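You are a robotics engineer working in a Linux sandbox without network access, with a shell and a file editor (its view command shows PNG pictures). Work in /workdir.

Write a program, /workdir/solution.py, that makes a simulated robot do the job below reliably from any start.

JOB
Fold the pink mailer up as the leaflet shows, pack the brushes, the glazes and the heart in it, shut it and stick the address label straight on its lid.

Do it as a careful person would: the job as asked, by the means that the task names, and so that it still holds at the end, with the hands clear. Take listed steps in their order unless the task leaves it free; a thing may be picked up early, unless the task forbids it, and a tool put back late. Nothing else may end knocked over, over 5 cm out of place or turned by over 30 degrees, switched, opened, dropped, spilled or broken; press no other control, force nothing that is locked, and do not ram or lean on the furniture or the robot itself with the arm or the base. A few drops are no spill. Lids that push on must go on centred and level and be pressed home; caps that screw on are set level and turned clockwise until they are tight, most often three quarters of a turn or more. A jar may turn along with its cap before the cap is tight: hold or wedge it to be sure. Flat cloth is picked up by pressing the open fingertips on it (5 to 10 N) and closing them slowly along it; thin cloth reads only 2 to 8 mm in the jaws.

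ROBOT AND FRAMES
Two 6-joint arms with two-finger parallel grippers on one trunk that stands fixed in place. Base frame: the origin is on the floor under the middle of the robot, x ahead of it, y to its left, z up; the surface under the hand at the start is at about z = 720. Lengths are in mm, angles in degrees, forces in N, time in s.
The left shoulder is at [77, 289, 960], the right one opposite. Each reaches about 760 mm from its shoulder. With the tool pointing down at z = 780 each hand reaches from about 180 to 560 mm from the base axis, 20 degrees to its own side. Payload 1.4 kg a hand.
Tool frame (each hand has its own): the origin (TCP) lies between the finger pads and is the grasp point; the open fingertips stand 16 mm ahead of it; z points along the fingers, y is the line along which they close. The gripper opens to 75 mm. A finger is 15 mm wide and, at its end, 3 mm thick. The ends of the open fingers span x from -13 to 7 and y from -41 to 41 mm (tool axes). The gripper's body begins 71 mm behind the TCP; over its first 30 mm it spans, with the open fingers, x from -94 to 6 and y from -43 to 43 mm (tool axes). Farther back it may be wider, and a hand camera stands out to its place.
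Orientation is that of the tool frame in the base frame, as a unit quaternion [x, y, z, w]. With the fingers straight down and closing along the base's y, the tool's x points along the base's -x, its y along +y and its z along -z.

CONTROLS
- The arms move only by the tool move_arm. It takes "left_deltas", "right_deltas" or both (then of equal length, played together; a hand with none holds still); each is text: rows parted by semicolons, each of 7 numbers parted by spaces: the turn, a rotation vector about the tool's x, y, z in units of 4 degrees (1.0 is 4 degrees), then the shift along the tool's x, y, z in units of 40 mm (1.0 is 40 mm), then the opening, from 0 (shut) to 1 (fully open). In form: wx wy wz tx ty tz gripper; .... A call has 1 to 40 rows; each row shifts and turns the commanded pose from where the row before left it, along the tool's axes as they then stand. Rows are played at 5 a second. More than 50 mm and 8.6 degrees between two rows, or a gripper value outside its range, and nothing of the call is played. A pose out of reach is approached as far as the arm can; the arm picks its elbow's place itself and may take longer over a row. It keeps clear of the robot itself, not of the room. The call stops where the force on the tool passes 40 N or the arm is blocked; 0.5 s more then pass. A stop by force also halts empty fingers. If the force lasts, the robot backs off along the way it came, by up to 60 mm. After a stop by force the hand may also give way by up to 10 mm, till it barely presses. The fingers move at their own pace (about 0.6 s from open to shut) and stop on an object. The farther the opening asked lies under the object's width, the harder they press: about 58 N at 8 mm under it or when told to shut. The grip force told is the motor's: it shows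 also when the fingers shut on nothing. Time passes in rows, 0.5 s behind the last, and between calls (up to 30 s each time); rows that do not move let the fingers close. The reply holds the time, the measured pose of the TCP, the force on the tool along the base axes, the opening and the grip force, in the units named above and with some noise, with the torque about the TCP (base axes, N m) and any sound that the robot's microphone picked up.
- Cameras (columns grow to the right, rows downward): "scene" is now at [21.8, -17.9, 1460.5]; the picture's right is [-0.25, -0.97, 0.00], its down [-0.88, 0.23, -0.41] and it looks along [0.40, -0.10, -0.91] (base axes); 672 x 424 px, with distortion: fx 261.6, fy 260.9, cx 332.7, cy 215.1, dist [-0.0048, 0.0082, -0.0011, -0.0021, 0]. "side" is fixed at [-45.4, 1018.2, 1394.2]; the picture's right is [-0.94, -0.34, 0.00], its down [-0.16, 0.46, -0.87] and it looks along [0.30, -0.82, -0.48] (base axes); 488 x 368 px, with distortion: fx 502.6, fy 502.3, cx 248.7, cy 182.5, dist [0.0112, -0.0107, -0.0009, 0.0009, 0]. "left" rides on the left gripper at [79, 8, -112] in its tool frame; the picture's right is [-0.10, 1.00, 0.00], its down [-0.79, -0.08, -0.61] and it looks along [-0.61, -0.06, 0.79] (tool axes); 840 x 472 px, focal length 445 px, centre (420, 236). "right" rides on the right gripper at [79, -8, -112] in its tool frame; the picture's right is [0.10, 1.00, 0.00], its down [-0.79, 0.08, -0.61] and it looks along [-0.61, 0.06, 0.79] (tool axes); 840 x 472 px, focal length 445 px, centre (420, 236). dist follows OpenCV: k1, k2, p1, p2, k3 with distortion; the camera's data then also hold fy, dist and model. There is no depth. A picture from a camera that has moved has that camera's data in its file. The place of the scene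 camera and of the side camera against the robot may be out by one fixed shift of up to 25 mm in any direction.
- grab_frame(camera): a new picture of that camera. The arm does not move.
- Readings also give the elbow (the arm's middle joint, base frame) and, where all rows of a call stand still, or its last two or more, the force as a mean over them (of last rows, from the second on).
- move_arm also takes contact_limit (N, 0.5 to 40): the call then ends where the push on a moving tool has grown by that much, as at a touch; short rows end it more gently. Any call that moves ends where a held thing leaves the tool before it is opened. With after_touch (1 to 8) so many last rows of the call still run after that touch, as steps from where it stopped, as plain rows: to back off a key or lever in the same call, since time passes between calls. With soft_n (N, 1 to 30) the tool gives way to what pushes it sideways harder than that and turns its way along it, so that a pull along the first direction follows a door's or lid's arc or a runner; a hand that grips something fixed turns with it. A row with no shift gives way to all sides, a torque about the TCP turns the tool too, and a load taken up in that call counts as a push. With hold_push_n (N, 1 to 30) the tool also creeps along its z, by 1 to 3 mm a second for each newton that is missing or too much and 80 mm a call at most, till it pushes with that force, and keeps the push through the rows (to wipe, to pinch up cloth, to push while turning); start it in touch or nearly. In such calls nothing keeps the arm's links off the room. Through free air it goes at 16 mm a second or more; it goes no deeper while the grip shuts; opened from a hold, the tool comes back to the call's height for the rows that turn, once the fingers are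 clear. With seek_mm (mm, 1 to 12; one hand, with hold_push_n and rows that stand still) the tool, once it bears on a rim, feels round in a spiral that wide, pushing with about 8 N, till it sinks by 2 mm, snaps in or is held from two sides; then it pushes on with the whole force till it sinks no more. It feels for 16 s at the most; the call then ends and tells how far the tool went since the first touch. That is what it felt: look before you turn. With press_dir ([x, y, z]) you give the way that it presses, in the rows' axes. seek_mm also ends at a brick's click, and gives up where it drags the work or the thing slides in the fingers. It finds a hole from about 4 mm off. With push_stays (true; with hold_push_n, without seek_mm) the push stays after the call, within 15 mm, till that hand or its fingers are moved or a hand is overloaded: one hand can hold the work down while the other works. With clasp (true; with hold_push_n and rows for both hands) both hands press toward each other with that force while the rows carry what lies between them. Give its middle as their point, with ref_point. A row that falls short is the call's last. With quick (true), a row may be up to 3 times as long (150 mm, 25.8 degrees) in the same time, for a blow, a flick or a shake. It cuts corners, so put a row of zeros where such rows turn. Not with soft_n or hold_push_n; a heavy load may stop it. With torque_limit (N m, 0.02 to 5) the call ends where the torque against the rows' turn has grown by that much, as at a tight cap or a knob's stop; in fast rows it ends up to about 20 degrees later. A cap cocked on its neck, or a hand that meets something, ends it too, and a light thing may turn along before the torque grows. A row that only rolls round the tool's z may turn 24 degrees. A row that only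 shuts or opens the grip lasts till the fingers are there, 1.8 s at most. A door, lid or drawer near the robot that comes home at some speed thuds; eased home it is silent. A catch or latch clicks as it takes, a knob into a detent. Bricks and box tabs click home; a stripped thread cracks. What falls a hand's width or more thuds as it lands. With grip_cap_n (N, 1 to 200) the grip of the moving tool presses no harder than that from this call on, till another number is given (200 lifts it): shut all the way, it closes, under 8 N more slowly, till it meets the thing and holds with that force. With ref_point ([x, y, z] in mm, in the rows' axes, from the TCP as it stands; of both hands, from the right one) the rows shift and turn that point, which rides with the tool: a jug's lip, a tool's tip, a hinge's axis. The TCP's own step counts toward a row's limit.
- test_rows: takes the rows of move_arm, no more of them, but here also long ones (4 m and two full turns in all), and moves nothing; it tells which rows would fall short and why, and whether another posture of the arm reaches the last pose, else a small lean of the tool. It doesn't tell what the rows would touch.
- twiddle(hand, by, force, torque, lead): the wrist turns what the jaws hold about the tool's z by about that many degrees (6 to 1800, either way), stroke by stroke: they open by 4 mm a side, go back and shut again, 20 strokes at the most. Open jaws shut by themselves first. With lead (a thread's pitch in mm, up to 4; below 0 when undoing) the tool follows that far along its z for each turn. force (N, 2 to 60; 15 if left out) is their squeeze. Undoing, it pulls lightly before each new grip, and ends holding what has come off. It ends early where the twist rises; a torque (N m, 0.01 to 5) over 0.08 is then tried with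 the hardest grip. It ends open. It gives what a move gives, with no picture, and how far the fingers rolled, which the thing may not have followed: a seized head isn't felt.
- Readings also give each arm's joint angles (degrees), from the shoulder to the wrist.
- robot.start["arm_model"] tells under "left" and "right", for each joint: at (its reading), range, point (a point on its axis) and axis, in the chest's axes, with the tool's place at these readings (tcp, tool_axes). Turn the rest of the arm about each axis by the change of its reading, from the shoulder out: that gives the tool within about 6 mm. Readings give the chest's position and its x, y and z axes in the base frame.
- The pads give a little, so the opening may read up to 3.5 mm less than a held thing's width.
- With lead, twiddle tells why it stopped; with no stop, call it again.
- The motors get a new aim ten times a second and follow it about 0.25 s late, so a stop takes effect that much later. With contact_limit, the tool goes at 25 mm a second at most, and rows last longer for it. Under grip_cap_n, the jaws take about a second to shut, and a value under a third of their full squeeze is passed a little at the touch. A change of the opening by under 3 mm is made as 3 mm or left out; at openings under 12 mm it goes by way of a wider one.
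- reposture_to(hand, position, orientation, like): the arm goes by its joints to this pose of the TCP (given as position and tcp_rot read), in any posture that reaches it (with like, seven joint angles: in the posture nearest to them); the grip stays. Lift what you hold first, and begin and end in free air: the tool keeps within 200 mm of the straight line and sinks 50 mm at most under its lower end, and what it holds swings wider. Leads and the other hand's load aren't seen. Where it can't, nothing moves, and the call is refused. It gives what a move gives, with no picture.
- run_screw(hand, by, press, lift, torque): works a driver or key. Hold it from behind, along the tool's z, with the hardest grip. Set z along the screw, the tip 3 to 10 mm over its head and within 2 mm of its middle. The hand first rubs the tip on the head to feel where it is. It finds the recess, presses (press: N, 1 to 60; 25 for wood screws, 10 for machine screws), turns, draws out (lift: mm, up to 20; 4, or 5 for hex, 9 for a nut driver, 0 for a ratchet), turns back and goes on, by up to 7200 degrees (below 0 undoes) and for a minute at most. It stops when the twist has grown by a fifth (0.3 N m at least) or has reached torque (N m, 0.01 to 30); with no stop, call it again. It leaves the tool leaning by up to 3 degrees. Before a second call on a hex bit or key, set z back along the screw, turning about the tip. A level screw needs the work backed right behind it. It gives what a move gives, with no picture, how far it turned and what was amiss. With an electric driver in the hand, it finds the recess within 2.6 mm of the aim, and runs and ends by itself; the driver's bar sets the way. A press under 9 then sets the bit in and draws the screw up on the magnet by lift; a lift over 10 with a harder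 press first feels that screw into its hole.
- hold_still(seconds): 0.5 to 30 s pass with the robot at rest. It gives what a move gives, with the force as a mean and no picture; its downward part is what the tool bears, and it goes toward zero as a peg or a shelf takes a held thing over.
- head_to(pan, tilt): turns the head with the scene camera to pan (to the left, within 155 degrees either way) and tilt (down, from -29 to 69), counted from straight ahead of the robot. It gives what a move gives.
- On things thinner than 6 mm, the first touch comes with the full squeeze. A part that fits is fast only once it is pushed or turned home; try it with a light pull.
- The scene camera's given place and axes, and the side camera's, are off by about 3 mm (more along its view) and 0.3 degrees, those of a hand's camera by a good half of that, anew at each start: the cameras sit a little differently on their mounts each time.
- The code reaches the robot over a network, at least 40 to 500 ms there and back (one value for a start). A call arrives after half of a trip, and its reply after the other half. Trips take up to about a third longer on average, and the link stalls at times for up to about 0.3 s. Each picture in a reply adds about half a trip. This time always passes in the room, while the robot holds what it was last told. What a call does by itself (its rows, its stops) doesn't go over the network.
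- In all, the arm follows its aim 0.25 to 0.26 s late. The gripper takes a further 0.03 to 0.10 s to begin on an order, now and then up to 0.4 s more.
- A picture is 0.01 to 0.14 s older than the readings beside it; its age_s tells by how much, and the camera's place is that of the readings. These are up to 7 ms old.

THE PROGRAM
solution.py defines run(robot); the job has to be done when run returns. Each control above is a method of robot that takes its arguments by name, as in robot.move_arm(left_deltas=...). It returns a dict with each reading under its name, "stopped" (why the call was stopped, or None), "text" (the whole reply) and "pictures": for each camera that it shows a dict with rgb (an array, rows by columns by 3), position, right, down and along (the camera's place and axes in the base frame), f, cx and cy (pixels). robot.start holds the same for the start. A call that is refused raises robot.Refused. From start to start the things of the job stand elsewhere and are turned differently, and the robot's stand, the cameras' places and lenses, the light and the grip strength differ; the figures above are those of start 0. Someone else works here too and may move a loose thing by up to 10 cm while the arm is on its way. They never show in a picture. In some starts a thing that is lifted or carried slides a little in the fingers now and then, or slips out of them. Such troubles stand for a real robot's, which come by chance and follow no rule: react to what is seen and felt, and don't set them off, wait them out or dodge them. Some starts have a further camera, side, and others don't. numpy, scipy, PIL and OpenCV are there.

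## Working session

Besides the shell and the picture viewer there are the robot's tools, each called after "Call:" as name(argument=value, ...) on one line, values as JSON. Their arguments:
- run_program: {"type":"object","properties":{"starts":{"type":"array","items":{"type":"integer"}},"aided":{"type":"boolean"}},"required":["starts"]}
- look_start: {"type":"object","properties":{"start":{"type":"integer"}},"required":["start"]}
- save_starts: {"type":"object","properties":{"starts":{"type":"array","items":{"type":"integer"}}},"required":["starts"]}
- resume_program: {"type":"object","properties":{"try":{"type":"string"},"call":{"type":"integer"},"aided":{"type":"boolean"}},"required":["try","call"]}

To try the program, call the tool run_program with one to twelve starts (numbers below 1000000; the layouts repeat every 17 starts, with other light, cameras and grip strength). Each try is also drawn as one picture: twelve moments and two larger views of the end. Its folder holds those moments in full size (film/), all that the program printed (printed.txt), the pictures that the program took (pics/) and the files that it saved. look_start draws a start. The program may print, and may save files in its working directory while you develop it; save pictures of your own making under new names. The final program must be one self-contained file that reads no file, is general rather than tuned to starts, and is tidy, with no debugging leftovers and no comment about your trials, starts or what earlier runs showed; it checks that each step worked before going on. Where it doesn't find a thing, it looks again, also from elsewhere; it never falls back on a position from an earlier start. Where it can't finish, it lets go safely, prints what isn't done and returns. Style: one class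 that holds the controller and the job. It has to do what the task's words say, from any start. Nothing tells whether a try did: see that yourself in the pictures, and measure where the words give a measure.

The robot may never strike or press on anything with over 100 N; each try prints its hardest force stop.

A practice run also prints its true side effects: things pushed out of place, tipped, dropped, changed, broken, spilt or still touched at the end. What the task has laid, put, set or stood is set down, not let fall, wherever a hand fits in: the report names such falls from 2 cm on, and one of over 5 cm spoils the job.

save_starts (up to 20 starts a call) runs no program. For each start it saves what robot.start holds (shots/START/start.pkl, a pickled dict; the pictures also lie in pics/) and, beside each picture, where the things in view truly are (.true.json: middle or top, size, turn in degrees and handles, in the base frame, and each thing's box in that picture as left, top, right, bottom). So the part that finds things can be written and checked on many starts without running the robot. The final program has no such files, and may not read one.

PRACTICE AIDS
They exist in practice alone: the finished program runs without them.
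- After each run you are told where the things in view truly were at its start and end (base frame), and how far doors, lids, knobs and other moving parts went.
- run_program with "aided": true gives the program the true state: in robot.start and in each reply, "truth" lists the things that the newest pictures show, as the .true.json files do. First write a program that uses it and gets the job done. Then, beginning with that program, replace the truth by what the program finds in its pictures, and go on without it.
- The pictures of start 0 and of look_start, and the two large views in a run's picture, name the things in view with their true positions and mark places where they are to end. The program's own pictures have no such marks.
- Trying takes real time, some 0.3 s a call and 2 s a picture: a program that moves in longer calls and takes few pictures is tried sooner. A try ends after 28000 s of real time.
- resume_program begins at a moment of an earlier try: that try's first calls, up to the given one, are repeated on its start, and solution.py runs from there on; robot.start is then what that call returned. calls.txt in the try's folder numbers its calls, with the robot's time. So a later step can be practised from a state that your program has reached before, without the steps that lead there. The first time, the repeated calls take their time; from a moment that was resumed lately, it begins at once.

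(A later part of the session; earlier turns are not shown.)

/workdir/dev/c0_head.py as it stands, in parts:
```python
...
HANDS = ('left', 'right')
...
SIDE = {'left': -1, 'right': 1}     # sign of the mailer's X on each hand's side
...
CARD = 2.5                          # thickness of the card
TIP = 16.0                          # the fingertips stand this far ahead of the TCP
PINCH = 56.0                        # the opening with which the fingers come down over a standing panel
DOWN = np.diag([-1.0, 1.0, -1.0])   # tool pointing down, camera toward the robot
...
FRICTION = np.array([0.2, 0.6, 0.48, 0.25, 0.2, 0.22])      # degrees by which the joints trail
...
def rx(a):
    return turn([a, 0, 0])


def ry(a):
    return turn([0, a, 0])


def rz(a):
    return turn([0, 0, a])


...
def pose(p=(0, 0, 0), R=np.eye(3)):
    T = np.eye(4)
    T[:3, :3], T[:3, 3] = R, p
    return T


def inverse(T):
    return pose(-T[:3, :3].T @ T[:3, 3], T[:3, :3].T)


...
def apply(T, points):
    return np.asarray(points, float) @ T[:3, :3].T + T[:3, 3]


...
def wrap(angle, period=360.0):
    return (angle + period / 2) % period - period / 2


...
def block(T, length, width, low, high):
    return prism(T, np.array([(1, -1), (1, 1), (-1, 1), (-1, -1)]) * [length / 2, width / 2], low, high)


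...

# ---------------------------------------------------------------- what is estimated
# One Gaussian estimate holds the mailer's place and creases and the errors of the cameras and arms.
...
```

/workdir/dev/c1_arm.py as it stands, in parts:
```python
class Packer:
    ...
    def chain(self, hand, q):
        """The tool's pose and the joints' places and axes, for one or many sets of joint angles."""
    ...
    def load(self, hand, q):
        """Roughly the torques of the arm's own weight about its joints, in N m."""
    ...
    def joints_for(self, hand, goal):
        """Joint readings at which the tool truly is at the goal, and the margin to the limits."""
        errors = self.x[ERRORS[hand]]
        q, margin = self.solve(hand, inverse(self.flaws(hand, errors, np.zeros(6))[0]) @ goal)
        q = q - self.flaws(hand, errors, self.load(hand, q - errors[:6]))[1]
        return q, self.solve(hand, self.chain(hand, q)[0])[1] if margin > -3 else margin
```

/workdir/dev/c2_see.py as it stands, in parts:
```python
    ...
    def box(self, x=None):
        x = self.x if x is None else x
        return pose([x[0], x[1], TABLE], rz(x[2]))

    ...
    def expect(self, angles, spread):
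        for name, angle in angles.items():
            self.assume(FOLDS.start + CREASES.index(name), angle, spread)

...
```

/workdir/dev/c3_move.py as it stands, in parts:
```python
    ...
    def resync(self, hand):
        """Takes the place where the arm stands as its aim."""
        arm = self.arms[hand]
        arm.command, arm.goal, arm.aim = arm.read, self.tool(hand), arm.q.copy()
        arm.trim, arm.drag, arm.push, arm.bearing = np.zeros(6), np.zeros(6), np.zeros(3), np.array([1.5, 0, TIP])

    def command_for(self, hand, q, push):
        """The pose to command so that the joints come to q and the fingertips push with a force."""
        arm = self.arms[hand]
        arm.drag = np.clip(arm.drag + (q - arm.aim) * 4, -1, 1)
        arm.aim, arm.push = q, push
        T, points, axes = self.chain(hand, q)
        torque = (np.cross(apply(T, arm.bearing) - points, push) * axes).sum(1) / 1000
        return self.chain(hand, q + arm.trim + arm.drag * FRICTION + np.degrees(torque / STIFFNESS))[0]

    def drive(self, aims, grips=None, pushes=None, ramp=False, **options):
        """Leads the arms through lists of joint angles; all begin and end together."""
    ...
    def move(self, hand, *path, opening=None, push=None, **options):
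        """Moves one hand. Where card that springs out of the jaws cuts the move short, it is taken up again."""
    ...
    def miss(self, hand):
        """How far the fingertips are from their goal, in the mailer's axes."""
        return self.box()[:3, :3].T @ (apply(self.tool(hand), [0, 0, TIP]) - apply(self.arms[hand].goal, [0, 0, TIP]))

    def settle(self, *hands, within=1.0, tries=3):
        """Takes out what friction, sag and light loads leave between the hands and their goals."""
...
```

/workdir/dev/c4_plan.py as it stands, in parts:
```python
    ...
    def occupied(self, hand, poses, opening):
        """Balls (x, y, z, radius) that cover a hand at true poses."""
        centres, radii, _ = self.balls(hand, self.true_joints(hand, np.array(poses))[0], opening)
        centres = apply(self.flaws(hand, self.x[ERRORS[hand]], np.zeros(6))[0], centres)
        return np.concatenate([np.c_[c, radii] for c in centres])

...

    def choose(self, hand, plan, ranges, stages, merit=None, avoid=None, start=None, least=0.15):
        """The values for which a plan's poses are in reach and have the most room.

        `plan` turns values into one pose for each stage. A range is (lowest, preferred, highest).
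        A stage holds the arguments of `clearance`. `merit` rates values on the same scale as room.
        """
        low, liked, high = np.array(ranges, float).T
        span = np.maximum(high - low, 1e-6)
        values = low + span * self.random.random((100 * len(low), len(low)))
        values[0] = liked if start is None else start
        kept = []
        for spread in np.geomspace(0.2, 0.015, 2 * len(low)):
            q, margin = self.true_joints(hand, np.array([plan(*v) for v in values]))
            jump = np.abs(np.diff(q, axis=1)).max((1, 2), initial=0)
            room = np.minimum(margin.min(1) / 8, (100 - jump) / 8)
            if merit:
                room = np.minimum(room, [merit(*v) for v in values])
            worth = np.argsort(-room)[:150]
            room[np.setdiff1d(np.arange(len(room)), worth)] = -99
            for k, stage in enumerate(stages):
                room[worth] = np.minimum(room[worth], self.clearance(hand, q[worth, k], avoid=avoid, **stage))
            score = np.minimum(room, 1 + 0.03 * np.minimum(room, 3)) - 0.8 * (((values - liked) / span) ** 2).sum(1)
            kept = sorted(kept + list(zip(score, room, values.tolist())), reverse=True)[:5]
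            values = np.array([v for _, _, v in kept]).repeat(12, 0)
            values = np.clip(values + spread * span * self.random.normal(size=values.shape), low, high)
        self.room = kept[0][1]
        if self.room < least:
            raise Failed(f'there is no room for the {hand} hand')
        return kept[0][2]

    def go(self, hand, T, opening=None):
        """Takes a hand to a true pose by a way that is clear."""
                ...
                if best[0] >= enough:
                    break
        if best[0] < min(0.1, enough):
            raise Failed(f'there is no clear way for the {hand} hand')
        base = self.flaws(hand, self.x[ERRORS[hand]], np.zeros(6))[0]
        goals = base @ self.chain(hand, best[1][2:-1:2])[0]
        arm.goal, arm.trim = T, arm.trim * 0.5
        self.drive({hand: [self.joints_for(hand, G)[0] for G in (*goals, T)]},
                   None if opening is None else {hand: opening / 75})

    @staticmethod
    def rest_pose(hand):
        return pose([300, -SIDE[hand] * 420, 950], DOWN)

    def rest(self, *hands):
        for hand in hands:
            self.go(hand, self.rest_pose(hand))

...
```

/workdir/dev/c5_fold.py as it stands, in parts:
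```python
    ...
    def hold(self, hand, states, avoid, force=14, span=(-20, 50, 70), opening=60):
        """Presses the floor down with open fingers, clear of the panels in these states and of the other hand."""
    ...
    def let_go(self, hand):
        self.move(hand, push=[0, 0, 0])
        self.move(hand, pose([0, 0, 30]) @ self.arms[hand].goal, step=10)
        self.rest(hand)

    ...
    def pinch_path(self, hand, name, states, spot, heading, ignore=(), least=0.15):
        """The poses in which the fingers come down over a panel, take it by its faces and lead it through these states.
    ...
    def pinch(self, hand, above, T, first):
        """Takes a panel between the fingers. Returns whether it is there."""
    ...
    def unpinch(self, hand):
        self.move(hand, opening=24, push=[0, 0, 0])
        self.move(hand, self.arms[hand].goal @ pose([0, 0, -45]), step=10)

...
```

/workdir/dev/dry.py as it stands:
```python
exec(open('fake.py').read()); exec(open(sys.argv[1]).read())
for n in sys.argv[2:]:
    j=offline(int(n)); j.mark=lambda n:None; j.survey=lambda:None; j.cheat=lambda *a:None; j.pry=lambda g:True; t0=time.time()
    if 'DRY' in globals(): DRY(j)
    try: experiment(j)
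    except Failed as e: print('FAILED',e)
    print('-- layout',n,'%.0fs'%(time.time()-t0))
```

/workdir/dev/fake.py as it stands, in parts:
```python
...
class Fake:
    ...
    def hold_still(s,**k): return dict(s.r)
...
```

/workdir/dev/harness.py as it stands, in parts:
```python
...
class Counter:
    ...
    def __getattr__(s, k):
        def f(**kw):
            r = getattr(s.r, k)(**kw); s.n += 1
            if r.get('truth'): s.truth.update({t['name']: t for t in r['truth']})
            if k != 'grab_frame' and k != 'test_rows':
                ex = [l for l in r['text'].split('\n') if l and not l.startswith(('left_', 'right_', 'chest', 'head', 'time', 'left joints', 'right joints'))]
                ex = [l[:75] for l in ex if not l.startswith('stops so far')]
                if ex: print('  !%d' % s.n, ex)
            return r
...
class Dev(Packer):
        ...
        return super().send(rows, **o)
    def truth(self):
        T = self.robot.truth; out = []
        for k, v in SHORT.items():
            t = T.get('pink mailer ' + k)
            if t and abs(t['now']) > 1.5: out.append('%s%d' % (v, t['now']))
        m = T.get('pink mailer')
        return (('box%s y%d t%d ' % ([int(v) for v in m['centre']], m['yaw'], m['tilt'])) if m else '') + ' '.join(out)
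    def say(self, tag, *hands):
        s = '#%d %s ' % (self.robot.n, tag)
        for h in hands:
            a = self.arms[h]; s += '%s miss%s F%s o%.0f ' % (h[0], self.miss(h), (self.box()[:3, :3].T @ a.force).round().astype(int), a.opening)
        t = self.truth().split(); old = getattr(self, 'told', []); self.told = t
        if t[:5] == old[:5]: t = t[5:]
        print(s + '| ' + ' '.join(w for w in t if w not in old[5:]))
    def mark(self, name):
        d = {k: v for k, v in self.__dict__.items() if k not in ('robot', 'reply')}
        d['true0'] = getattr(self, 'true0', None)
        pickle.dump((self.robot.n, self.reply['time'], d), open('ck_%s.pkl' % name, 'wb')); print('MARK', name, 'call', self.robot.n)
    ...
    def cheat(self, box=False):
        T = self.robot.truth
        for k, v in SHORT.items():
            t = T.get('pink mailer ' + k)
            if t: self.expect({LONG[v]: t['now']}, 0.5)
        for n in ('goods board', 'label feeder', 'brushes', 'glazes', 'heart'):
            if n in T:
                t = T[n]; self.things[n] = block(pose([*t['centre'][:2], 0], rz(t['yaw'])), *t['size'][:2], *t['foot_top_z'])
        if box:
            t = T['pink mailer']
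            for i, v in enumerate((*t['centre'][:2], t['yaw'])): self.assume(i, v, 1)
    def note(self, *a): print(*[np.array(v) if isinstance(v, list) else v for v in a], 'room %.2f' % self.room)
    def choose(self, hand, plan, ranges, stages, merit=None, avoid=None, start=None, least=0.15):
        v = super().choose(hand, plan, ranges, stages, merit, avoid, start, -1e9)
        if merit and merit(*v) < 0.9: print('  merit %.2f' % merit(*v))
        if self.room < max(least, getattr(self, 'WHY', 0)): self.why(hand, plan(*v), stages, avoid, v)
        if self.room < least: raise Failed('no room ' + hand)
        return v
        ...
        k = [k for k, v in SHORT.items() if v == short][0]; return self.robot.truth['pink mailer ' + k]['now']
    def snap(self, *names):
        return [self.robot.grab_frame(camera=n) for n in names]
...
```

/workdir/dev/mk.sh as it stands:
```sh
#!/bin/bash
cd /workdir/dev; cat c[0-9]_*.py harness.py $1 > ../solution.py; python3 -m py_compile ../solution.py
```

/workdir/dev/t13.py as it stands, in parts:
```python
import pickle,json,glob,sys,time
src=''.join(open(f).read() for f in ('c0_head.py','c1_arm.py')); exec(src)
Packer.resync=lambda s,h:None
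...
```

```bash
cd /workdir && grep -h ' l miss' runs/03[5-9]*/printed.txt runs/040*/printed.txt | cut -c1-110 | tail -42; python3 - <<'E'
import pickle,sys,numpy as np
from types import SimpleNamespace
np.set_printoptions(precision=2,suppress=True)
for f in ('040_start8/ck_tray','041_start8/ck_wings'):
    n,t,d=pickle.load(open('runs/%s.pkl'%f,'rb'))
    for h,a in d['arms'].items(): print(f,h,'cmd-read',(a.command-a.read)[:3,3],'trim',a.trim,'push',a.push,'aim-q',a.aim-a.q)
E
```

```text
#250 16 l miss[0. 0. 0.] F[0 0 2] o17 | lfe90 lt42 li110
#253 mid l miss[ 5.  13.7 10.4] F[-2 -3 15] o17 | lfe89 rfe79 rbe91 lt50 li115
#254 deep l miss[ 5.3 12.7  7.3] F[ 0 -1 18] o17 | lt53 li114
#257 push l miss[ 4.5 -0.1 -1.4] F[ 1  7 14] o16 | box[376, -15, 721] y-97 t0 rbe92 lo90 lt55 li116
#259 cap l miss[ 1.5 -0.8 -2.1] F[ 0  5 14] o9 | box[376, -16, 721] y-97 t0 lfe90 lt60 li119
#260 open l miss[ 3.6 -2.1 -2.6] F[ 1  6 15] o15 | box[376, -15, 721] y-97 t0 lfe89 lo89 lt62 li110
#262 cap l miss[ 0.9 -2.4 -3.1] F[-1  6 14] o9 | box[375, -15, 721] y-97 t0 lo90 lt66 li113
#263 open l miss[ 2.8 -3.7 -3.5] F[ 1  7 14] o15 | box[375, -15, 721] y-96 t0 lo89 lt69 li105
#265 cap l miss[ 0.6 -3.9 -3.9] F[ 0  5 17] o9 | lo90 li110
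#266 open l miss[ 2.6 -4.8 -4.1] F[ 0  6 16] o15 | box[374, -15, 721] y-96 t0 rbe93 lo89 lt71 li103
#256 cap l miss[ 3.7 12.7  6.8] F[-2 -2 23] o14 | B88 lo90 lt55 li117
#257 push l miss[0.3 4.7 0.7] F[-2 -2 36] o10 | lfe90 lt58 li120
#258 open l miss[0.5 6.1 1.5] F[-2 -3 32] o14 | lfe89 rfe78 lo89 lt64 li108
#260 cap l miss[-0.6  5.9  1.1] F[-1 -2 30] o9 | lfe90 lo90 lt69 li110
#261 open l miss[0.6 7.2 1.2] F[ 0 -3 31] o16 | lo89 lt75 li95
#263 cap l miss[0.5 7.2 1.2] F[-2 -3 31] o16 | 
#264 open l miss[0.5 7.2 1.2] F[-2 -3 30] o16 | 
#266 cap l miss[0.5 7.2 1.2] F[-2 -3 31] o16 | li96
#267 push l miss[ 3.1  4.8 -0.8] F[-3 -2 38] o16 | lfe89 li95
#268 open l miss[ 2.2  5.3 -0.8] F[-2 -2 39] o16 | 
#270 cap l miss[ 2.2  5.3 -0.8] F[-2 -2 39] o16 | 
#271 open l miss[ 2.3  5.3 -0.8] F[-3 -2 38] o16 | 
#273 cap l miss[ 2.3  5.3 -0.8] F[-3 -2 39] o16 | 
#276 push l miss[1.9 6.7 1.4] F[-2 -3 30] o16 | 
#278 cap25 l miss[1.6 6.8 1.5] F[-3 -3 31] o15 | B88 lfe90 lt74 li97
#280 full l miss[1.1 6.6 1.6] F[-2 -3 32] o12 | lo90 lt70 li104
#281 open l miss[0.9 6.9 2.1] F[-2 -4 28] o13 | lt69 li105
#283 full l miss[-0.5  7.2  2. ] F[-3 -2 27] o9 | lfe89 lt71 li108
#284 open l miss[1.  7.3 1.6] F[-2 -1 25] o13 | lfe90 lt79 li99
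#286 full l miss[0.1 7.  1.3] F[-2 -2 26] o9 | lfe89 lt82 li97
#294 k l miss[1.6 7.3 1.1] F[-1 -3 28] o13 | box[378, -16, 722] y-98 t0 F87 rfe67 lo89 lt90
#295 k l miss[-0.3  7.6  1.1] F[-1  0 26] o9 | box[379, -16, 722] y-98 t0 lt91
#296 k l miss[1.7 7.5 1.2] F[ 0 -2 27] o13 | lt92
#297 k l miss[1.3 7.1 0.9] F[-1  2 26] o9 | box[378, -16, 722] y-98 t0 lo90
#298 k l miss[ 3.  13.   8.3] F[ 0  2 21] o9 | lo89
040_start8/ck_tray left cmd-read [ 7.31 -5.68 19.  ] trim [0. 0. 0. 0. 0. 0.] push [0. 0. 0.] aim-q [ 1.15  0.03 -3.33  3.14 -0.77  1.37]
040_start8/ck_tray right cmd-read [-0.45 -1.38 -1.08] trim [ 0.    0.39  0.02 -0.79  0.01  0.02] push [0. 0. 0.] aim-q [-0.26 -0.49  0.16  0.82 -0.22 -0.35]
041_start8/ck_wings left cmd-read [ 6.65 -5.1  16.13] trim [ 0.09 -0.1   0.    0.   -0.11  0.18] push [0. 0. 0.] aim-q [ 1.25  0.13 -3.63  3.04 -0.47  1.07]
041_start8/ck_wings right cmd-read [-2.39 -0.35  1.8 ] trim [ 0.01  0.02  0.21 -0.13 -0.14  0.05] push [0. 0. 0.] aim-q [ 0.14 -0.29  0.96 -0.28  0.18 -0.15]
```

```bash
cd /workdir/dev && python3 - <<'E'
s=open('c4_plan.py').read()
s=s.replace("""        arm = self.arms[hand]
        openings = {""","""        arm = self.arms[hand]
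        self.realign(hand)
        openings = {""")
s=s.replace("""                   None if opening is None else {hand: opening / 75})

    @staticmethod
    def rest_pose""","""                   None if opening is None else {hand: opening / 75})
        self.realign(hand)

    @staticmethod
    def rest_pose""")
open('c4_plan.py','w').write(s)
s=open('c3_move.py').read()
s=s.replace("""    def command_for(""","""    def realign(self, hand):
        \"\"\"In free air a hand stands where it is told to: if it does not, a stop has shifted the commanded pose.\"\"\"
        arm = self.arms[hand]
        if np.linalg.norm(self.miss(hand)) > 7:
            arm.command, arm.aim, arm.trim = self.chain(hand, arm.q + arm.drag * FRICTION)[0], arm.q, np.zeros(6)
            self.drive({hand: [self.joints_for(hand, arm.goal)[0]]}, pushes={hand: np.zeros(3)})

    def command_for(""")
open('c3_move.py','w').write(s)
s=open('harness.py').read()
s=s.replace("l[:75] for l in ex","l[:260] for l in ex")
s=s.replace("    def truth(self):","""    def realign(self, hand):
        if np.linalg.norm(self.miss(hand)) > 7: print('  realign', hand, self.miss(hand))
        super().realign(hand)
    def truth(self):""")
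open('harness.py','w').write(s)
E
cat > e30.py <<'E'
CK='/workdir/runs/041_start8/ck_wings.pkl'
def experiment(j):
    j.WHY=0.6; j.snap('scene'); j.cheat(True); j.rest('left')
    states=[{'flap':a,'lid':b} for a,b in ((0,0),(30,-12),(60,-25),(90,-38),(120,-50),(148,-58),(118,-45),(85,-31))]
    path=j.pinch_path('right','flap',states,[(-55,20,55),(276,282,286)],(-125,-90,-55))
    j.hold('left',states[::2],j.occupied('right',path,PINCH),12,(-10,25,60),30)
    j.pinch('right',*path[:3])
    for st,T in zip(states[1:],path[3:]):
        j.move('right',T,step=8,swing=6); j.say('%d'%st['flap'],'right')
        if st['flap']==148: j.robot.hold_still(seconds=3); j.snap('side')
    j.unpinch('right'); j.expect(states[-1],5)
    j.rest('right'); j.let_go('left'); j.snap('scene'); j.cheat(True); print(j.truth()); j.mark('flap')
TRAY={'front':89,'back':89,'left wing':86,'right wing':86,**{h+' '+p:90 for h in HANDS for p in ('front ear','back ear','outer','top','inner')}}
def DRY(j): j.expect(TRAY,1); j.x[:3]=383,-9,-104
E
python3 dry.py e30.py 8 2>&1 | grep -v '^#' | cut -c1-330; bash mk.sh e30.py
```

```text
pinch right flap [ -23.1  280.6 -106.7    0.2    0.3    6.4] room 0.98
  why left [-40.1  20.9  41.4 -42.5] room -3.28 0: lim1 [20 85 31 87 52 53] c-3.1 arm; 1: lim2 [20 91 26 85 52 53] c-3.3 arm; 2: lim2 [20 91 26 85 52 53] c-3.3 arm; 3: lim2 [20 91 26 85 52 53] c-3.3 arm; 4: lim2 [20 91 26 85 52 53] c-3.3 arm
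FAILED no room left
-- layout 8 8s
```

```bash
cd /workdir/dev && cat >> c6_lid.py <<'E'

    def steady(self, hand, states=({},), avoid=None):
        """Holds the tray down from outside, with the sloping backs of the fingers on a side wall."""
        s = SIDE[hand]

        def plan(along, heading, lean):
            T = self.box() @ pose([s * 94.7, along, 65], rz(90 - 90 * s + heading) @ ry(lean) @ DOWN) @ pose([14, 0, -4.5])
            return [pose([0, 0, 30]) @ T] + [T] * len(states)

        wall = [f'{hand} {part}' for part in ('outer', 'top', 'inner', 'front ear', 'back ear')]
        stages = [dict(opening=30)] + [dict(opening=30, folds=state, ignore=wall) for state in states]
        values = self.choose(hand, plan, [(-25, -10, 25), (-35, 0, 35), (38, 45, 48)], stages, avoid=avoid)
        self.note('steady', hand, values)
        above, T = plan(*values)[:2]
        self.go(hand, above, 30)
        self.move(hand, pose([0, 0, 4]) @ T, step=8)
        self.settle(hand, tries=2)
        self.move(hand, T, push=[0, 0, -11])
        self.say('steadied', hand)
E
python3 - <<'E'
s=open('e30.py').read()
s=s.replace("""    path=j.pinch_path""","""    j.steady('left',[{}]); path=j.pinch_path""").replace("    j.hold('left',states[::2],j.occupied('right',path,PINCH),12,(-10,25,60),30)\n","").replace("(-55,20,55)","(-20,35,58)")
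open('e30.py','w').write(s)
E
python3 dry.py e30.py 8 2>&1 | grep -v '^#' | cut -c1-330; bash mk.sh e30.py
```

```text
steady left [-19.8   4.1  45.3] room 1.04
  why right [ 30.4 283.8 -97.8   0.2   5.8  12.4] room 0.44 2: lim4 [ 34  47  43  83  83 -41]; 7: lim4 [ 49  60 118 -84 145 -86] c0.4 arm
pinch right flap [ 30.4 283.8 -97.8   0.2   5.8  12.4] room 0.44
box[375, -1, 721] y-76 t0 
-- layout 8 4s
```

```bash
cd /workdir/dev && sed -i 's/((0,0),(30,-12).*(85,-31))\]/((20,0),(50,-16),(75,-32),(100,-48),(122,-60),(148,-72),(118,-55),(85,-38))]/' e30.py && python3 dry.py e30.py 8 2>&1 | grep -v '^#' | cut -c1-330; bash mk.sh e30.py
```

```text
steady left [-19.8   4.1  45.3] room 1.04
pinch right flap [  37.3  281.7 -103.2    0.    -3.2    4.8] room 1.37
box[375, -1, 721] y-76 t0 
-- layout 8 4s
```

Call:
resume_program(try="041_start8", call=397, aided=true)

```text
start 8: the program ran to its end; ended at 869 s after 28 calls; force stops 0; side effects: none; picture: runs/042_start8/film.png
truly, at the start (base frame, mm): pink mailer middle [375.0, -1.0, 721.0], turned -76.0 degrees; brushes middle [533.0, 399.0, 738.0], turned -58.0 degrees; pink mailer inside top [379.0, 0.0, 723.0], turned -76.0 degrees; glazes middle [471.0, 357.0, 739.0], turned -53.0 degrees; heart middle [419.0, 298.0, 738.0], turned -62.0 degrees; address label middle [413.0, -312.0, 795.0], turned -116.0 degrees; label feeder middle [453.0, -332.0, 757.0], turned -116.0 degrees; pink mailer left inner wall middle [326.0, 192.0, 721.0], turned to 0.0 degrees (shut 90.0, open 0.0); pink mailer left wall top middle [334.0, 159.0, 721.0], turned to -0.0 degrees (shut 90.0, open 0.0); pink mailer left outer wall middle [343.0, 125.0, 721.0], turned to -0.0 degrees (shut 90.0,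 open 0.0); pink mailer left back ear middle [432.0, 139.0, 721.0], turned to 0.0 degrees (shut 90.0, open 0.0); pink mailer left front ear middle [259.0, 94.0, 721.0], turned to -0.0 degrees (shut 90.0, open 0.0); goods board middle [471.0, 357.0, 725.0], turned -56.0 degrees; pink mailer right inner wall middle [425.0, -194.0, 721.0], turned to 0.0 degrees (shut 90.0, open 0.0); pink mailer right front ear middle [319.0, -140.0, 721.0], turned to -0.0 degrees (shut 90.0, open 0.0); pink mailer left lid wing middle [523.0, 151.0, 721.0], turned to 0.0 degrees (shut 90.0, open 0.0)
truly, at the end (base frame, mm): pink mailer middle [388.0, -11.0, 721.0], turned -102.0 degrees; brushes middle [533.0, 399.0, 738.0], turned -58.0 degrees; pink mailer inside top [392.0, -12.0, 723.0], turned -102.0 degrees; glazes middle [471.0, 357.0, 739.0], turned -53.0 degrees; heart middle [419.0, 298.0, 738.0], turned -62.0 degrees; address label middle [420.0, -294.0, 795.0], turned -170.0 degrees; label feeder middle [453.0, -332.0, 757.0], turned -116.0 degrees; goods board middle [471.0, 357.0, 725.0], turned -56.0 degrees; pink mailer right lid wing middle [441.0, -112.0, 846.0], turned to 87.1 degrees (shut 90.0, open 0.0); pink mailer right wall top middle [368.0, -104.0, 785.0], turned to 88.8 degrees (shut 90.0, open 0.0); pink mailer right outer wall middle [368.0, -108.0, 753.0], turned to 89.6 degrees (shut 90.0, open 0.0); pink mailer right inner wall middle [369.0, -101.0, 754.0], turned to 90.6 degrees (shut 90.0, open 0.0); pink mailer left wall top middle [407.0, 82.0, 784.0], turned to 91.7 degrees (shut 90.0, open 0.0); pink mailer left outer wall middle [408.0, 85.0, 753.0], turned to 89.6 degrees (shut 90.0, open 0.0); pink mailer left inner wall middle [407.0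, 78.0, 753.0], turned to 87.7 degrees (shut 90.0, open 0.0); pink mailer left lid wing middle [477.0, 61.0, 846.0], turned to 85.6 degrees (shut 90.0, open 0.0)
truly, parts that move: pink mailer left inner wall turns from 90 (shut) to 0 (open) degrees: 0 at the start, 0 to 87.7 on the way, 87.7 at the end; pink mailer left wall top turns from 90 (shut) to 0 (open) degrees: -0 at the start, -0 to 91.8 on the way, 91.7 at the end; pink mailer left outer wall turns from 90 (shut) to 0 (open) degrees: -0 at the start, -0 to 90.4 on the way, 89.6 at the end; pink mailer left back ear turns from 90 (shut) to 0 (open) degrees: 0 at the start, 0 to 0 on the way, 0 at the end; pink mailer left front ear turns from 90 (shut) to 0 (open) degrees: -0 at the start, -0 to -0 on the way, -0 at the end; pink mailer right inner wall turns from 90 (shut) to 0 (open) degrees: 0 at the start, 0 to 90.6 on the way, 90.6 at the end; pink mailer right front ear turns from 90 (shut) to 0 (open) degrees: -0 at the start, -0 to -0 on the way, -0 at the end; pink mailer left lid wing turns from 90 (shut) to 0 (open) degrees: 0 at the start, -0.6 to 149.7 on the way, 85.6 at the end
  realign left [ -3.2  -8.6 -15.2]
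steady left [-22.2   5.1  45.4] room 1.09
#404 steadied l miss[-1.5 -0.8  0.2] F[-1  0 13] o29 | box[384, -10, 721] y-103 t0 lo90
pinch right flap [  34.4  281.9 -105.9    0.    -2.1    4.9] room 1.15
#409 pinched r miss[ 0.9 -0.4 -1.6] F[1 0 2] o2 | box[387, -11, 722] y-102 t0 L2 T16 lo89
#410 50 r miss[ 1.5 -6.1  2.3] F[-2 -1  3] o2 | B87 L-4 T39
#411 75 r miss[-0.4 -1.8  7.2] F[ 1 -3  4] o2 | box[388, -11, 722] y-102 t0 B84 L-18 T66 lo90
#412 100 r miss[-1.5  1.9 10.2] F[ 1 -1  4] o2 | box[388, -11, 723] y-102 t1 L-35 T93
#413 122 r miss[-2.2  3.5 11.8] F[ 3 -1  4] o2 | box[388, -11, 722] y-102 t0 L-46 T114 lo89
#414 148 r miss[-2.8  4.2 14.5] F[ 5 -1  5] o2 | box[388, -11, 721] y-102 t0 B86 L-59 T140 lo90
#417 118 r miss[-2.3  3.2  6.2] F[ 2 -2  0] o2 | box[388, -11, 722] y-102 t0 B88 L-48 T114
#418 85 r miss[-0.5  2.5  1.9] F[ 1 -1  0] o2 | B89 L-34 T83
box[388, -11, 721] y-102 t0 F89 B89 L-32 T81 lo89 lt91 li87 ro89 rt88 ri90 lw85 rw87
MARK flap call 425
```

```bash
cd /workdir
python3 - <<'E'
import json,glob
from PIL import Image
ims=[]
for n in (0,8,12,13):
    for f in sorted(glob.glob(f'shots/{n}/pics/*.true.json')):
        d=json.load(open(f)); 
        d=d if isinstance(d,list) else d.get('things',d)
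        for t in d:
            if t['name']=='goods board': print(n,f,t.get('box')); 
E
ls shots/0 shots/0/pics runs/042_start8/pics; python3 -c "
import json;d=json.load(open('/workdir/shots/0/pics/000_scene.true.json'))
for t in (d if isinstance(d,list) else d['things']):
    if 'mailer ' not in t['name'] or 'inside' in t['name']: print(t)"
```

```text
0 shots/0/pics/000_left.true.json [449, 0, 819, 221]
0 shots/0/pics/000_right.true.json [749, 59, 840, 196]
0 shots/0/pics/000_scene.true.json [172, 203, 253, 287]
0 shots/0/pics/000_side.true.json [128, 222, 262, 309]
8 shots/8/pics/000_left.true.json [428, 8, 705, 262]
8 shots/8/pics/000_right.true.json None
8 shots/8/pics/000_scene.true.json [177, 163, 257, 239]
8 shots/8/pics/000_side.true.json [131, 248, 265, 299]
12 shots/12/pics/000_left.true.json [416, 0, 626, 192]
12 shots/12/pics/000_right.true.json [635, 15, 840, 252]
12 shots/12/pics/000_scene.true.json [176, 204, 251, 301]
12 shots/12/pics/000_side.true.json [123, 183, 227, 209]
13 shots/13/pics/000_left.true.json [439, 0, 785, 227]
13 shots/13/pics/000_right.true.json [751, 76, 840, 240]
13 shots/13/pics/000_scene.true.json [98, 221, 238, 341]
13 shots/13/pics/000_side.true.json [138, 159, 250, 192]
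runs/042_start8/pics:
464_scene.json
464_scene.png
465_scene.json
465_scene.png
483_side.json
483_side.png
493_scene.json
493_scene.png

shots/0:
pics
start.pkl

shots/0/pics:
000_left.json
000_left.png
000_left.true.json
000_right.json
000_right.png
000_right.true.json
000_scene.json
000_scene.png
000_scene.true.json
000_side.json
000_side.png
000_side.true.json
{'name': 'pink mailer', 'centre': [275.0, -116.0, 721.0], 'size': [196.0, 118.0, 3.0], 'yaw': -119.0, 'tilt': 0, 'foot_top_z': [720.0, 723.0], 'box': [304, 210, 378, 258]}
{'name': 'brushes', 'centre': [275.0, 272.0, 738.0], 'size': [130.0, 28.0, 16.0], 'yaw': 68.0, 'tilt': 0, 'foot_top_z': [730.0, 746.0], 'box': [180, 258, 231, 275]}
{'name': 'pink mailer inside', 'top': [278.0, -118.0, 723.0], 'size': [152.0, 91.0], 'yaw': -119.0}
{'name': 'glazes', 'centre': [346.0, 246.0, 739.0], 'size': [112.0, 26.0, 18.0], 'yaw': 73.0, 'tilt': 0, 'foot_top_z': [730.0, 748.0], 'box': [192, 235, 234, 246]}
{'name': 'heart', 'centre': [424.0, 240.0, 738.0], 'size': [54.0, 49.0, 17.0], 'yaw': 64.0, 'tilt': 0, 'foot_top_z': [730.0, 747.0], 'box': [202, 213, 222, 226]}
{'name': 'address label', 'centre': [350.0, -489.0, 795.0], 'size': [50.0, 76.0, 0.0], 'yaw': -108.0, 'tilt': 0, 'foot_top_z': [795.0, 796.0], 'box': [446, 162, 459, 185]}
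{'name': 'goods board', 'centre': [346.0, 246.0, 725.0], 'size': [170.0, 240.0, 10.0], 'yaw': 70.0, 'tilt': 0, 'foot_top_z': [720.0, 730.0], 'box': [172, 203, 253, 287]}
```

```bash
cd /workdir && python3 - <<'E'
from PIL import Image
a=Image.open('shots/8/pics/000_left.png').crop((420,0,720,270)).resize((750,675),Image.LANCZOS)
b=Image.open('runs/042_start8/pics/493_scene.png').crop((160,60,520,300)).resize((1012,675),Image.LANCZOS)
m=Image.new('RGB',(1762,675)); m.paste(a,(0,0)); m.paste(b,(750,0)); m.save('/tmp/m.png')
E
```

```text
(no output)
```

View /tmp/m.png

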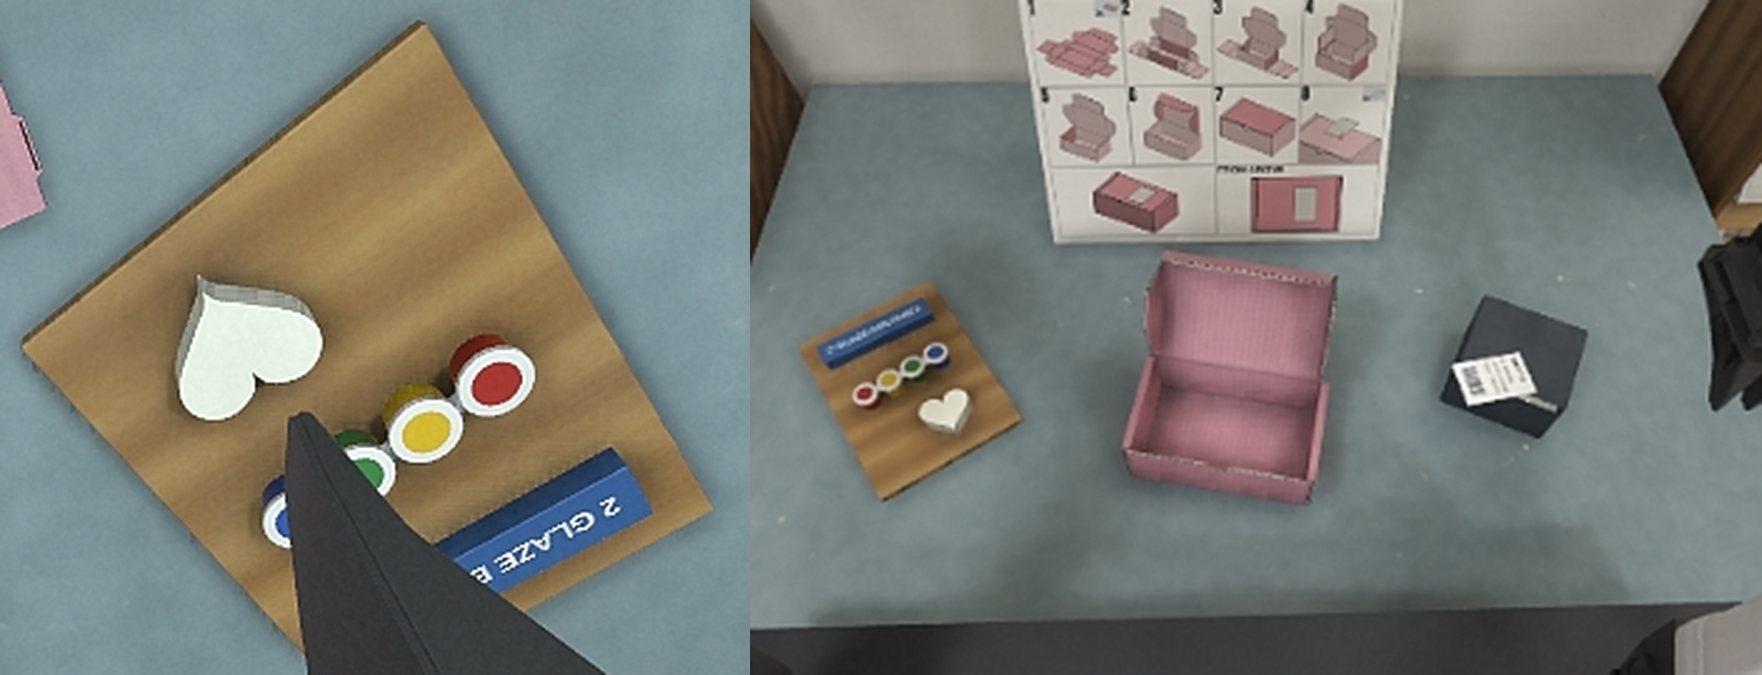

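```bash
cd /workdir/dev
cat > c7_pack.py <<'E'

    # ------------------------------------------------------------ packing

    def pack_plan(self, hand, name):
        """The grip on a thing, and its place in the tray, that suit both the picking up and the setting down."""
        good, start = GOODS[name], self.places[name]

        def layout(lean, roll, flip, around):
            R = rx(roll) @ rz(180 * (flip > 0)) @ ry(-lean) @ DOWN
            grip = pose([good.handle, 0, 0], R) @ pose([1, 0, 6 - TIP])
            tips = apply(grip, [(x, y * (good.width / 2 + 5), TIP) for x in (-4, 7) for y in (-1, 1)])
            place = self.box() @ pose([0, good.row, CARD], rz(good.yaw + 180 * (around > 0)))
            return pose([0, 0, 3.5 - tips[:, 2].min()]) @ grip, place

        def plan(*values):
            grip, place = layout(*values)
            return [pose([0, 0, 50]) @ start @ grip, start @ grip, pose([0, 0, 85]) @ place @ grip, place @ grip]

        wide = min(good.width + 22, 75)
        stages = [dict(opening=wide), dict(opening=wide, ignore=[name, 'board']), dict(opening=good.width),
                  dict(opening=good.width + 7, touch='all', ignore=['floor'])]
        values = self.choose(hand, plan, [(-25, 15, 45), (-20, 0, 20), (-1, 0, 1), (-1, 0, 1)], stages, jumps=(0, 2))
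        self.note('pack', hand, name, values)
        return layout(*values)

    def pack(self, hand, name):
        arm, good = self.arms[hand], GOODS[name]
        grip, place = self.pack_plan(hand, name)
        T = self.places[name] @ grip
        self.go(hand, pose([0, 0, 50]) @ T, min(good.width + 22, 75))
        self.move(hand, pose([0, 0, 20]) @ T, step=10)
        self.settle(hand, tries=2)
        self.move(hand, T, step=6)
        self.settle(hand, tries=1)
        self.move(hand, opening=0, grip_cap_n=10)
        self.say('gripped', hand)
        del self.things[name]
        along = np.linspace(-1, 1, 7) * (good.length - good.width) / 2
        arm.cargo = np.c_[apply(inverse(grip), [(x, 0, good.height / 2) for x in along]), np.full(7, good.width / 2)]
        self.move(hand, pose([0, 0, 50]) @ T, step=8)
        self.say('lifted', hand)
        T = place @ grip
        self.go(hand, pose([0, 0, 85]) @ T)
        self.move(hand, pose([0, 0, 24]) @ T, step=10)
        self.settle(hand, tries=2)
        self.move(hand, T, step=5)
        self.move(hand, push=[0, 0, -2])
        self.say('set', hand)
        self.move(hand, opening=good.width + 7, push=[0, 0, 0], grip_cap_n=200)
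        arm.cargo = np.zeros((0, 4))
        self.move(hand, pose([0, 0, 24]) @ T, step=6)
        if good.end:
            back = self.box()[:3, 1]
            first, last = -good.width / 2 - 12, good.end - good.width / 2 - good.row - 4
            spread = 2 * max(last + good.row - 10, 0)
            self.move(hand, pose(first * back + [0, 0, 24]) @ T, opening=0, step=10)
            self.move(hand, pose(first * back + [0, 0, 2]) @ T, step=8)
            self.move(hand, pose((last - spread / 2) * back + [0, 0, 2]) @ T, opening=spread, ramp=True, step=4)
            self.settle(hand, tries=1)
            self.say('nudged', hand)
            self.move(hand, pose(-6 * back + [0, 0, 2]) @ arm.goal, step=6)
        self.move(hand, pose([0, 0, 65]) @ arm.goal, step=12)
E
python3 - <<'E'
s=open('c0_head.py').read()
s=s.replace("""# ---------------------------------------------------------------- what is estimated""","""# The goods: their measures (the jaws close across the width), where along their length they are gripped, and in the
# tray their turn, the row in which they are set down and the row to which they are then nudged.
GOODS = {
    'brushes': SimpleNamespace(length=130, width=28, height=16, handle=0, yaw=0, row=10, end=43.5),
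    'glazes': SimpleNamespace(length=112, width=26, height=18, handle=0, yaw=0, row=1, end=16.5),
    'heart': SimpleNamespace(length=49, width=54, height=17, handle=-10, yaw=90, row=-25, end=None),
}


# ---------------------------------------------------------------- what is estimated""")
open('c0_head.py','w').write(s)
s=open('c4_plan.py').read()
s=s.replace("start=None, least=0.15):","start=None, least=0.15, jumps=None):")
s=s.replace("np.abs(np.diff(q, axis=1)).max((1, 2), initial=0)","np.abs(np.diff(q, axis=1))[:, jumps or slice(None)].max((1, 2), initial=0)")
open('c4_plan.py','w').write(s)
s=open('harness.py').read()
s=s.replace("start=None, least=0.15):","start=None, least=0.15, jumps=None):").replace("avoid, start, -1e9)","avoid, start, -1e9, jumps)")
s=s.replace("""self.things[n] = block(pose([*t['centre'][:2], 0], rz(t['yaw'])), *t['size'][:2], *t['foot_top_z'])""","""self.things[n.split()[-1]] = block(pose([*t['centre'][:2], 0], rz(t['yaw'])), *t['size'][:2], *t['foot_top_z']); self.things.pop(n, None) if ' ' in n else 0
                self.__dict__.setdefault('places', {})[n] = pose([*t['centre'][:2], t['foot_top_z'][0]], rz(t['yaw'] - 90 * (n == 'heart')))""")
s=s.replace("    def snap(self","""    def goods(self):
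        m = self.robot.truth['pink mailer']; B = inverse(pose([*m['centre'][:2], 720], rz(m['yaw'])))
        return '; '.join('%s %s y%d t%d' % (n[:3], apply(B, t['centre']), wrap(t['yaw'] - m['yaw']), t['tilt']) for n, t in self.robot.truth.items() if n in (*GOODS, 'address label') and np.abs(apply(B, t['centre'])[:2]).max() < 120)
    def snap(self""")
open('harness.py','w').write(s)
E
grep -n "things\|truth" fake.py | cut -c1-250
cat > e31.py <<'E'
CK='/workdir/runs/042_start8/ck_flap.pkl'
def experiment(j):
    j.WHY=0.6; j.snap('scene'); j.cheat(True)
    for n in GOODS:
        j.pack('left',n); j.rest('left'); j.snap('scene'); print(j.truth()[:30], j.goods()); j.cheat(True)
        for k in GOODS:
            if np.linalg.norm(j.places[k][:2,3]-j.x[:2])<100: j.things.pop(k,0)
    j.mark('packed')
TRAY={'lid':-32,'flap':81,'front':89,'back':89,'left wing':86,'right wing':86,**{h+' '+p:90 for h in HANDS for p in ('front ear','back ear','outer','top','inner')}}
def DRY(j):
    Dev.cheat(j); j.expect(TRAY,1); j.x[:3]=388,-11,-102
    for h in HANDS: j.rest(h)
E
python3 dry.py e31.py 8 2>&1 | grep -v '^#' | cut -c1-330; bash mk.sh e31.py
```

```text
8:        s.T={h:s.j.arms[h].read for h in HANDS}; s.things={}
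10:            for t in json.load(open(f))['things']: s.things[t['name']]=t
11:        g=s.things.get('glazes')
12:        if 'goods board' not in s.things and g: s.things['goods board']=dict(name='goods board',centre=g['centre'],size=[170,240,10],yaw=g['yaw'],foot_top_z=[720,730])
13:        l=s.things.get('address label')
14:        if 'label feeder' not in s.things and l: s.things['label feeder']=dict(name='label feeder',centre=apply(pose(l['centre'],rz(l['yaw'])),[0,44.8,0]),size=[120,118,75],yaw=l['yaw'],foot_top_z=[720,795])
27:    f=Fake(n); j=Dev.make(f); j.robot.truth=f.things; j.cheat(True); j.shot=lambda n:None; j.track=lambda c,**k:999; j.say=lambda *a:None
pack left brushes [16.2  6.4 -0.  -0. ] room 1.60
  realign left [-2.4  2.6  6.7]
  realign left [ 1.3 -8.5 -9.9]
  realign left [ 4.   5.6 13. ]
box[375, -1, 721] y-76 t0  
pack left glazes [15.2  2.8 -0.1 -0. ] room 1.38
  realign left [ -2.2  -6.4 -12.6]
  realign left [ 2.2  6.7 12.7]
box[375, -1, 721] y-76 t0  
pack left heart [17.5  0.5  0.1  0. ] room 1.97
  realign left [-2.2 -6.6 -8.4]
  realign left [-1.5  7.8 10.8]
  realign left [ -2.5  -6.7 -12.1]
  realign left [ 3.7  5.3 12.6]
box[375, -1, 721] y-76 t0  
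-- layout 8 3s
```

```bash
cd /workdir/dev && sed -i 's/self.miss(hand)) > 7/self.miss(hand)) > 9/' c3_move.py harness.py && sed -i 's/j.shot=lambda n:None;/j.shot=lambda n:None; j.realign=lambda h:None;/' fake.py && bash mk.sh e31.py
```

```text
(no output)
```

Call:
resume_program(try="042_start8", call=425, aided=true)

```text
start 8: the program ran to its end; ended at 991 s after 66 calls; force stops 0; side effects: none; picture: runs/043_start8/film.png
truly, at the start (base frame, mm): pink mailer middle [375.0, -1.0, 721.0], turned -76.0 degrees; brushes middle [533.0, 399.0, 738.0], turned -58.0 degrees; pink mailer inside top [379.0, 0.0, 723.0], turned -76.0 degrees; glazes middle [471.0, 357.0, 739.0], turned -53.0 degrees; heart middle [419.0, 298.0, 738.0], turned -62.0 degrees; address label middle [413.0, -312.0, 795.0], turned -116.0 degrees; label feeder middle [453.0, -332.0, 757.0], turned -116.0 degrees; pink mailer left inner wall middle [326.0, 192.0, 721.0], turned to 0.0 degrees (shut 90.0, open 0.0); pink mailer left wall top middle [334.0, 159.0, 721.0], turned to -0.0 degrees (shut 90.0, open 0.0); pink mailer left outer wall middle [343.0, 125.0, 721.0], turned to -0.0 degrees (shut 90.0, open 0.0); pink mailer left back ear middle [432.0, 139.0, 721.0], turned to 0.0 degrees (shut 90.0, open 0.0); pink mailer left front ear middle [259.0, 94.0, 721.0], turned to -0.0 degrees (shut 90.0, open 0.0); goods board middle [471.0, 357.0, 725.0], turned -56.0 degrees; pink mailer right inner wall middle [425.0, -194.0, 721.0], turned to 0.0 degrees (shut 90.0, open 0.0); pink mailer right front ear middle [319.0, -140.0, 721.0], turned to -0.0 degrees (shut 90.0, open 0.0); pink mailer left lid wing middle [523.0, 151.0, 721.0], turned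 to 0.0 degrees (shut 90.0, open 0.0)
truly, at the end (base frame, mm): pink mailer middle [391.0, -12.0, 721.0], turned -102.0 degrees; brushes middle [434.0, -20.0, 731.0], turned -102.0 degrees; pink mailer inside top [395.0, -13.0, 723.0], turned -102.0 degrees; glazes middle [408.0, -14.0, 732.0], turned -102.0 degrees; heart middle [363.0, -5.0, 731.0], turned -102.0 degrees; address label middle [420.0, -294.0, 795.0], turned -170.0 degrees; label feeder middle [453.0, -332.0, 757.0], turned -116.0 degrees; goods board middle [471.0, 357.0, 725.0], turned -56.0 degrees; pink mailer right lid wing middle [444.0, -113.0, 846.0], turned to 87.1 degrees (shut 90.0, open 0.0); pink mailer right wall top middle [372.0, -105.0, 785.0], turned to 88.8 degrees (shut 90.0, open 0.0); pink mailer right outer wall middle [371.0, -108.0, 753.0], turned to 89.6 degrees (shut 90.0, open 0.0); pink mailer right inner wall middle [373.0, -101.0, 754.0], turned to 90.6 degrees (shut 90.0, open 0.0); pink mailer left wall top middle [411.0, 82.0, 784.0], turned to 91.7 degrees (shut 90.0, open 0.0); pink mailer left outer wall middle [411.0, 85.0, 753.0], turned to 89.6 degrees (shut 90.0, open 0.0); pink mailer left inner wall middle [410.0, 78.0, 753.0], turned to 87.7 degrees (shut 90.0, open 0.0); pink mailer left lid wing middle [480.0, 61.0, 846.0], turned to 85.5 degrees (shut 90.0, open 0.0)
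truly, parts that move: pink mailer left inner wall turns from 90 (shut) to 0 (open) degrees: 0 at the start, 0 to 87.7 on the way, 87.7 at the end; pink mailer left wall top turns from 90 (shut) to 0 (open) degrees: -0 at the start, -0 to 91.7 on the way, 91.7 at the end; pink mailer left outer wall turns from 90 (shut) to 0 (open) degrees: -0 at the start, -0 to 90.4 on the way, 89.6 at the end; pink mailer left back ear turns from 90 (shut) to 0 (open) degrees: 0 at the start, 0 to 0 on the way, 0 at the end; pink mailer left front ear turns from 90 (shut) to 0 (open) degrees: -0 at the start, -0 to -0 on the way, -0 at the end; pink mailer right inner wall turns from 90 (shut) to 0 (open) degrees: 0 at the start, 0 to 90.6 on the way, 90.6 at the end; pink mailer right front ear turns from 90 (shut) to 0 (open) degrees: -0 at the start, -0 to -0 on the way, -0 at the end; pink mailer left lid wing turns from 90 (shut) to 0 (open) degrees: 0 at the start, 0 to 85.6 on the way, 85.5 at the end
pack left brushes [16.5  4.9 -0.  -0. ] room 1.32
#433 gripped l miss[-1.   1.5 -0.1] F[0 0 2] o28 | box[388, -11, 721] y-102 t0 lo89
#434 lifted l miss[ 0.2 -1.2 -6. ] F[ 0  0 -2] o28 | 
#441 set l miss[-1.1 -0.5 -2.5] F[0 0 1] o28 | box[388, -11, 722] y-102 t0 F89 B89 L-35 T81
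#447 nudged l miss[1.4 0.8 0.2] F[-1 -1  1] o31 | box[390, -12, 722] y-102 t1 L-32
box[390, -12, 721] y-102 t0 F8 bru [-1.1 43.7 11. ] y0 t0
pack left glazes [16.7  2.7 -0.1 -0. ] room 1.42
#455 gripped l miss[ 1.4 -1.2 -0.8] F[0 0 2] o26 | box[390, -12, 721] y-102 t0
#456 lifted l miss[ 0.6  0.6 -1.9] F[ 0 -1 -1] o26 | 
#462 set l miss[-1.  -3.4 -2.8] F[-1 -1  3] o26 | L-33
#468 nudged l miss[1.7 0.5 1. ] F[-1 -1  1] o0 | box[391, -12, 722] y-102 t0
box[391, -12, 721] y-102 t0 F8 bru [-1.1 43.7 11. ] y0 t0; gla [-1.6 17.  12. ] y0 t0
pack left heart [17.6  1.9  0.1  0. ] room 1.87
#479 gripped l miss[-1.2  3.1 -0.1] F[0 0 0] o54 | box[391, -12, 721] y-102 t0 L-32
#480 lifted l miss[-0.1  0.7 -1.4] F[ 0 -1 -1] o54 | 
#486 set l miss[-1.2 -2.4 -1.2] F[1 0 3] o54 | 
box[391, -12, 721] y-102 t0 F8 bru [-1.1 43.7 11. ] y0 t0; gla [-1.6 17.  12. ] y0 t0; hea [ -1.  -28.8  11. ] y0 t0
MARK packed call 491
```

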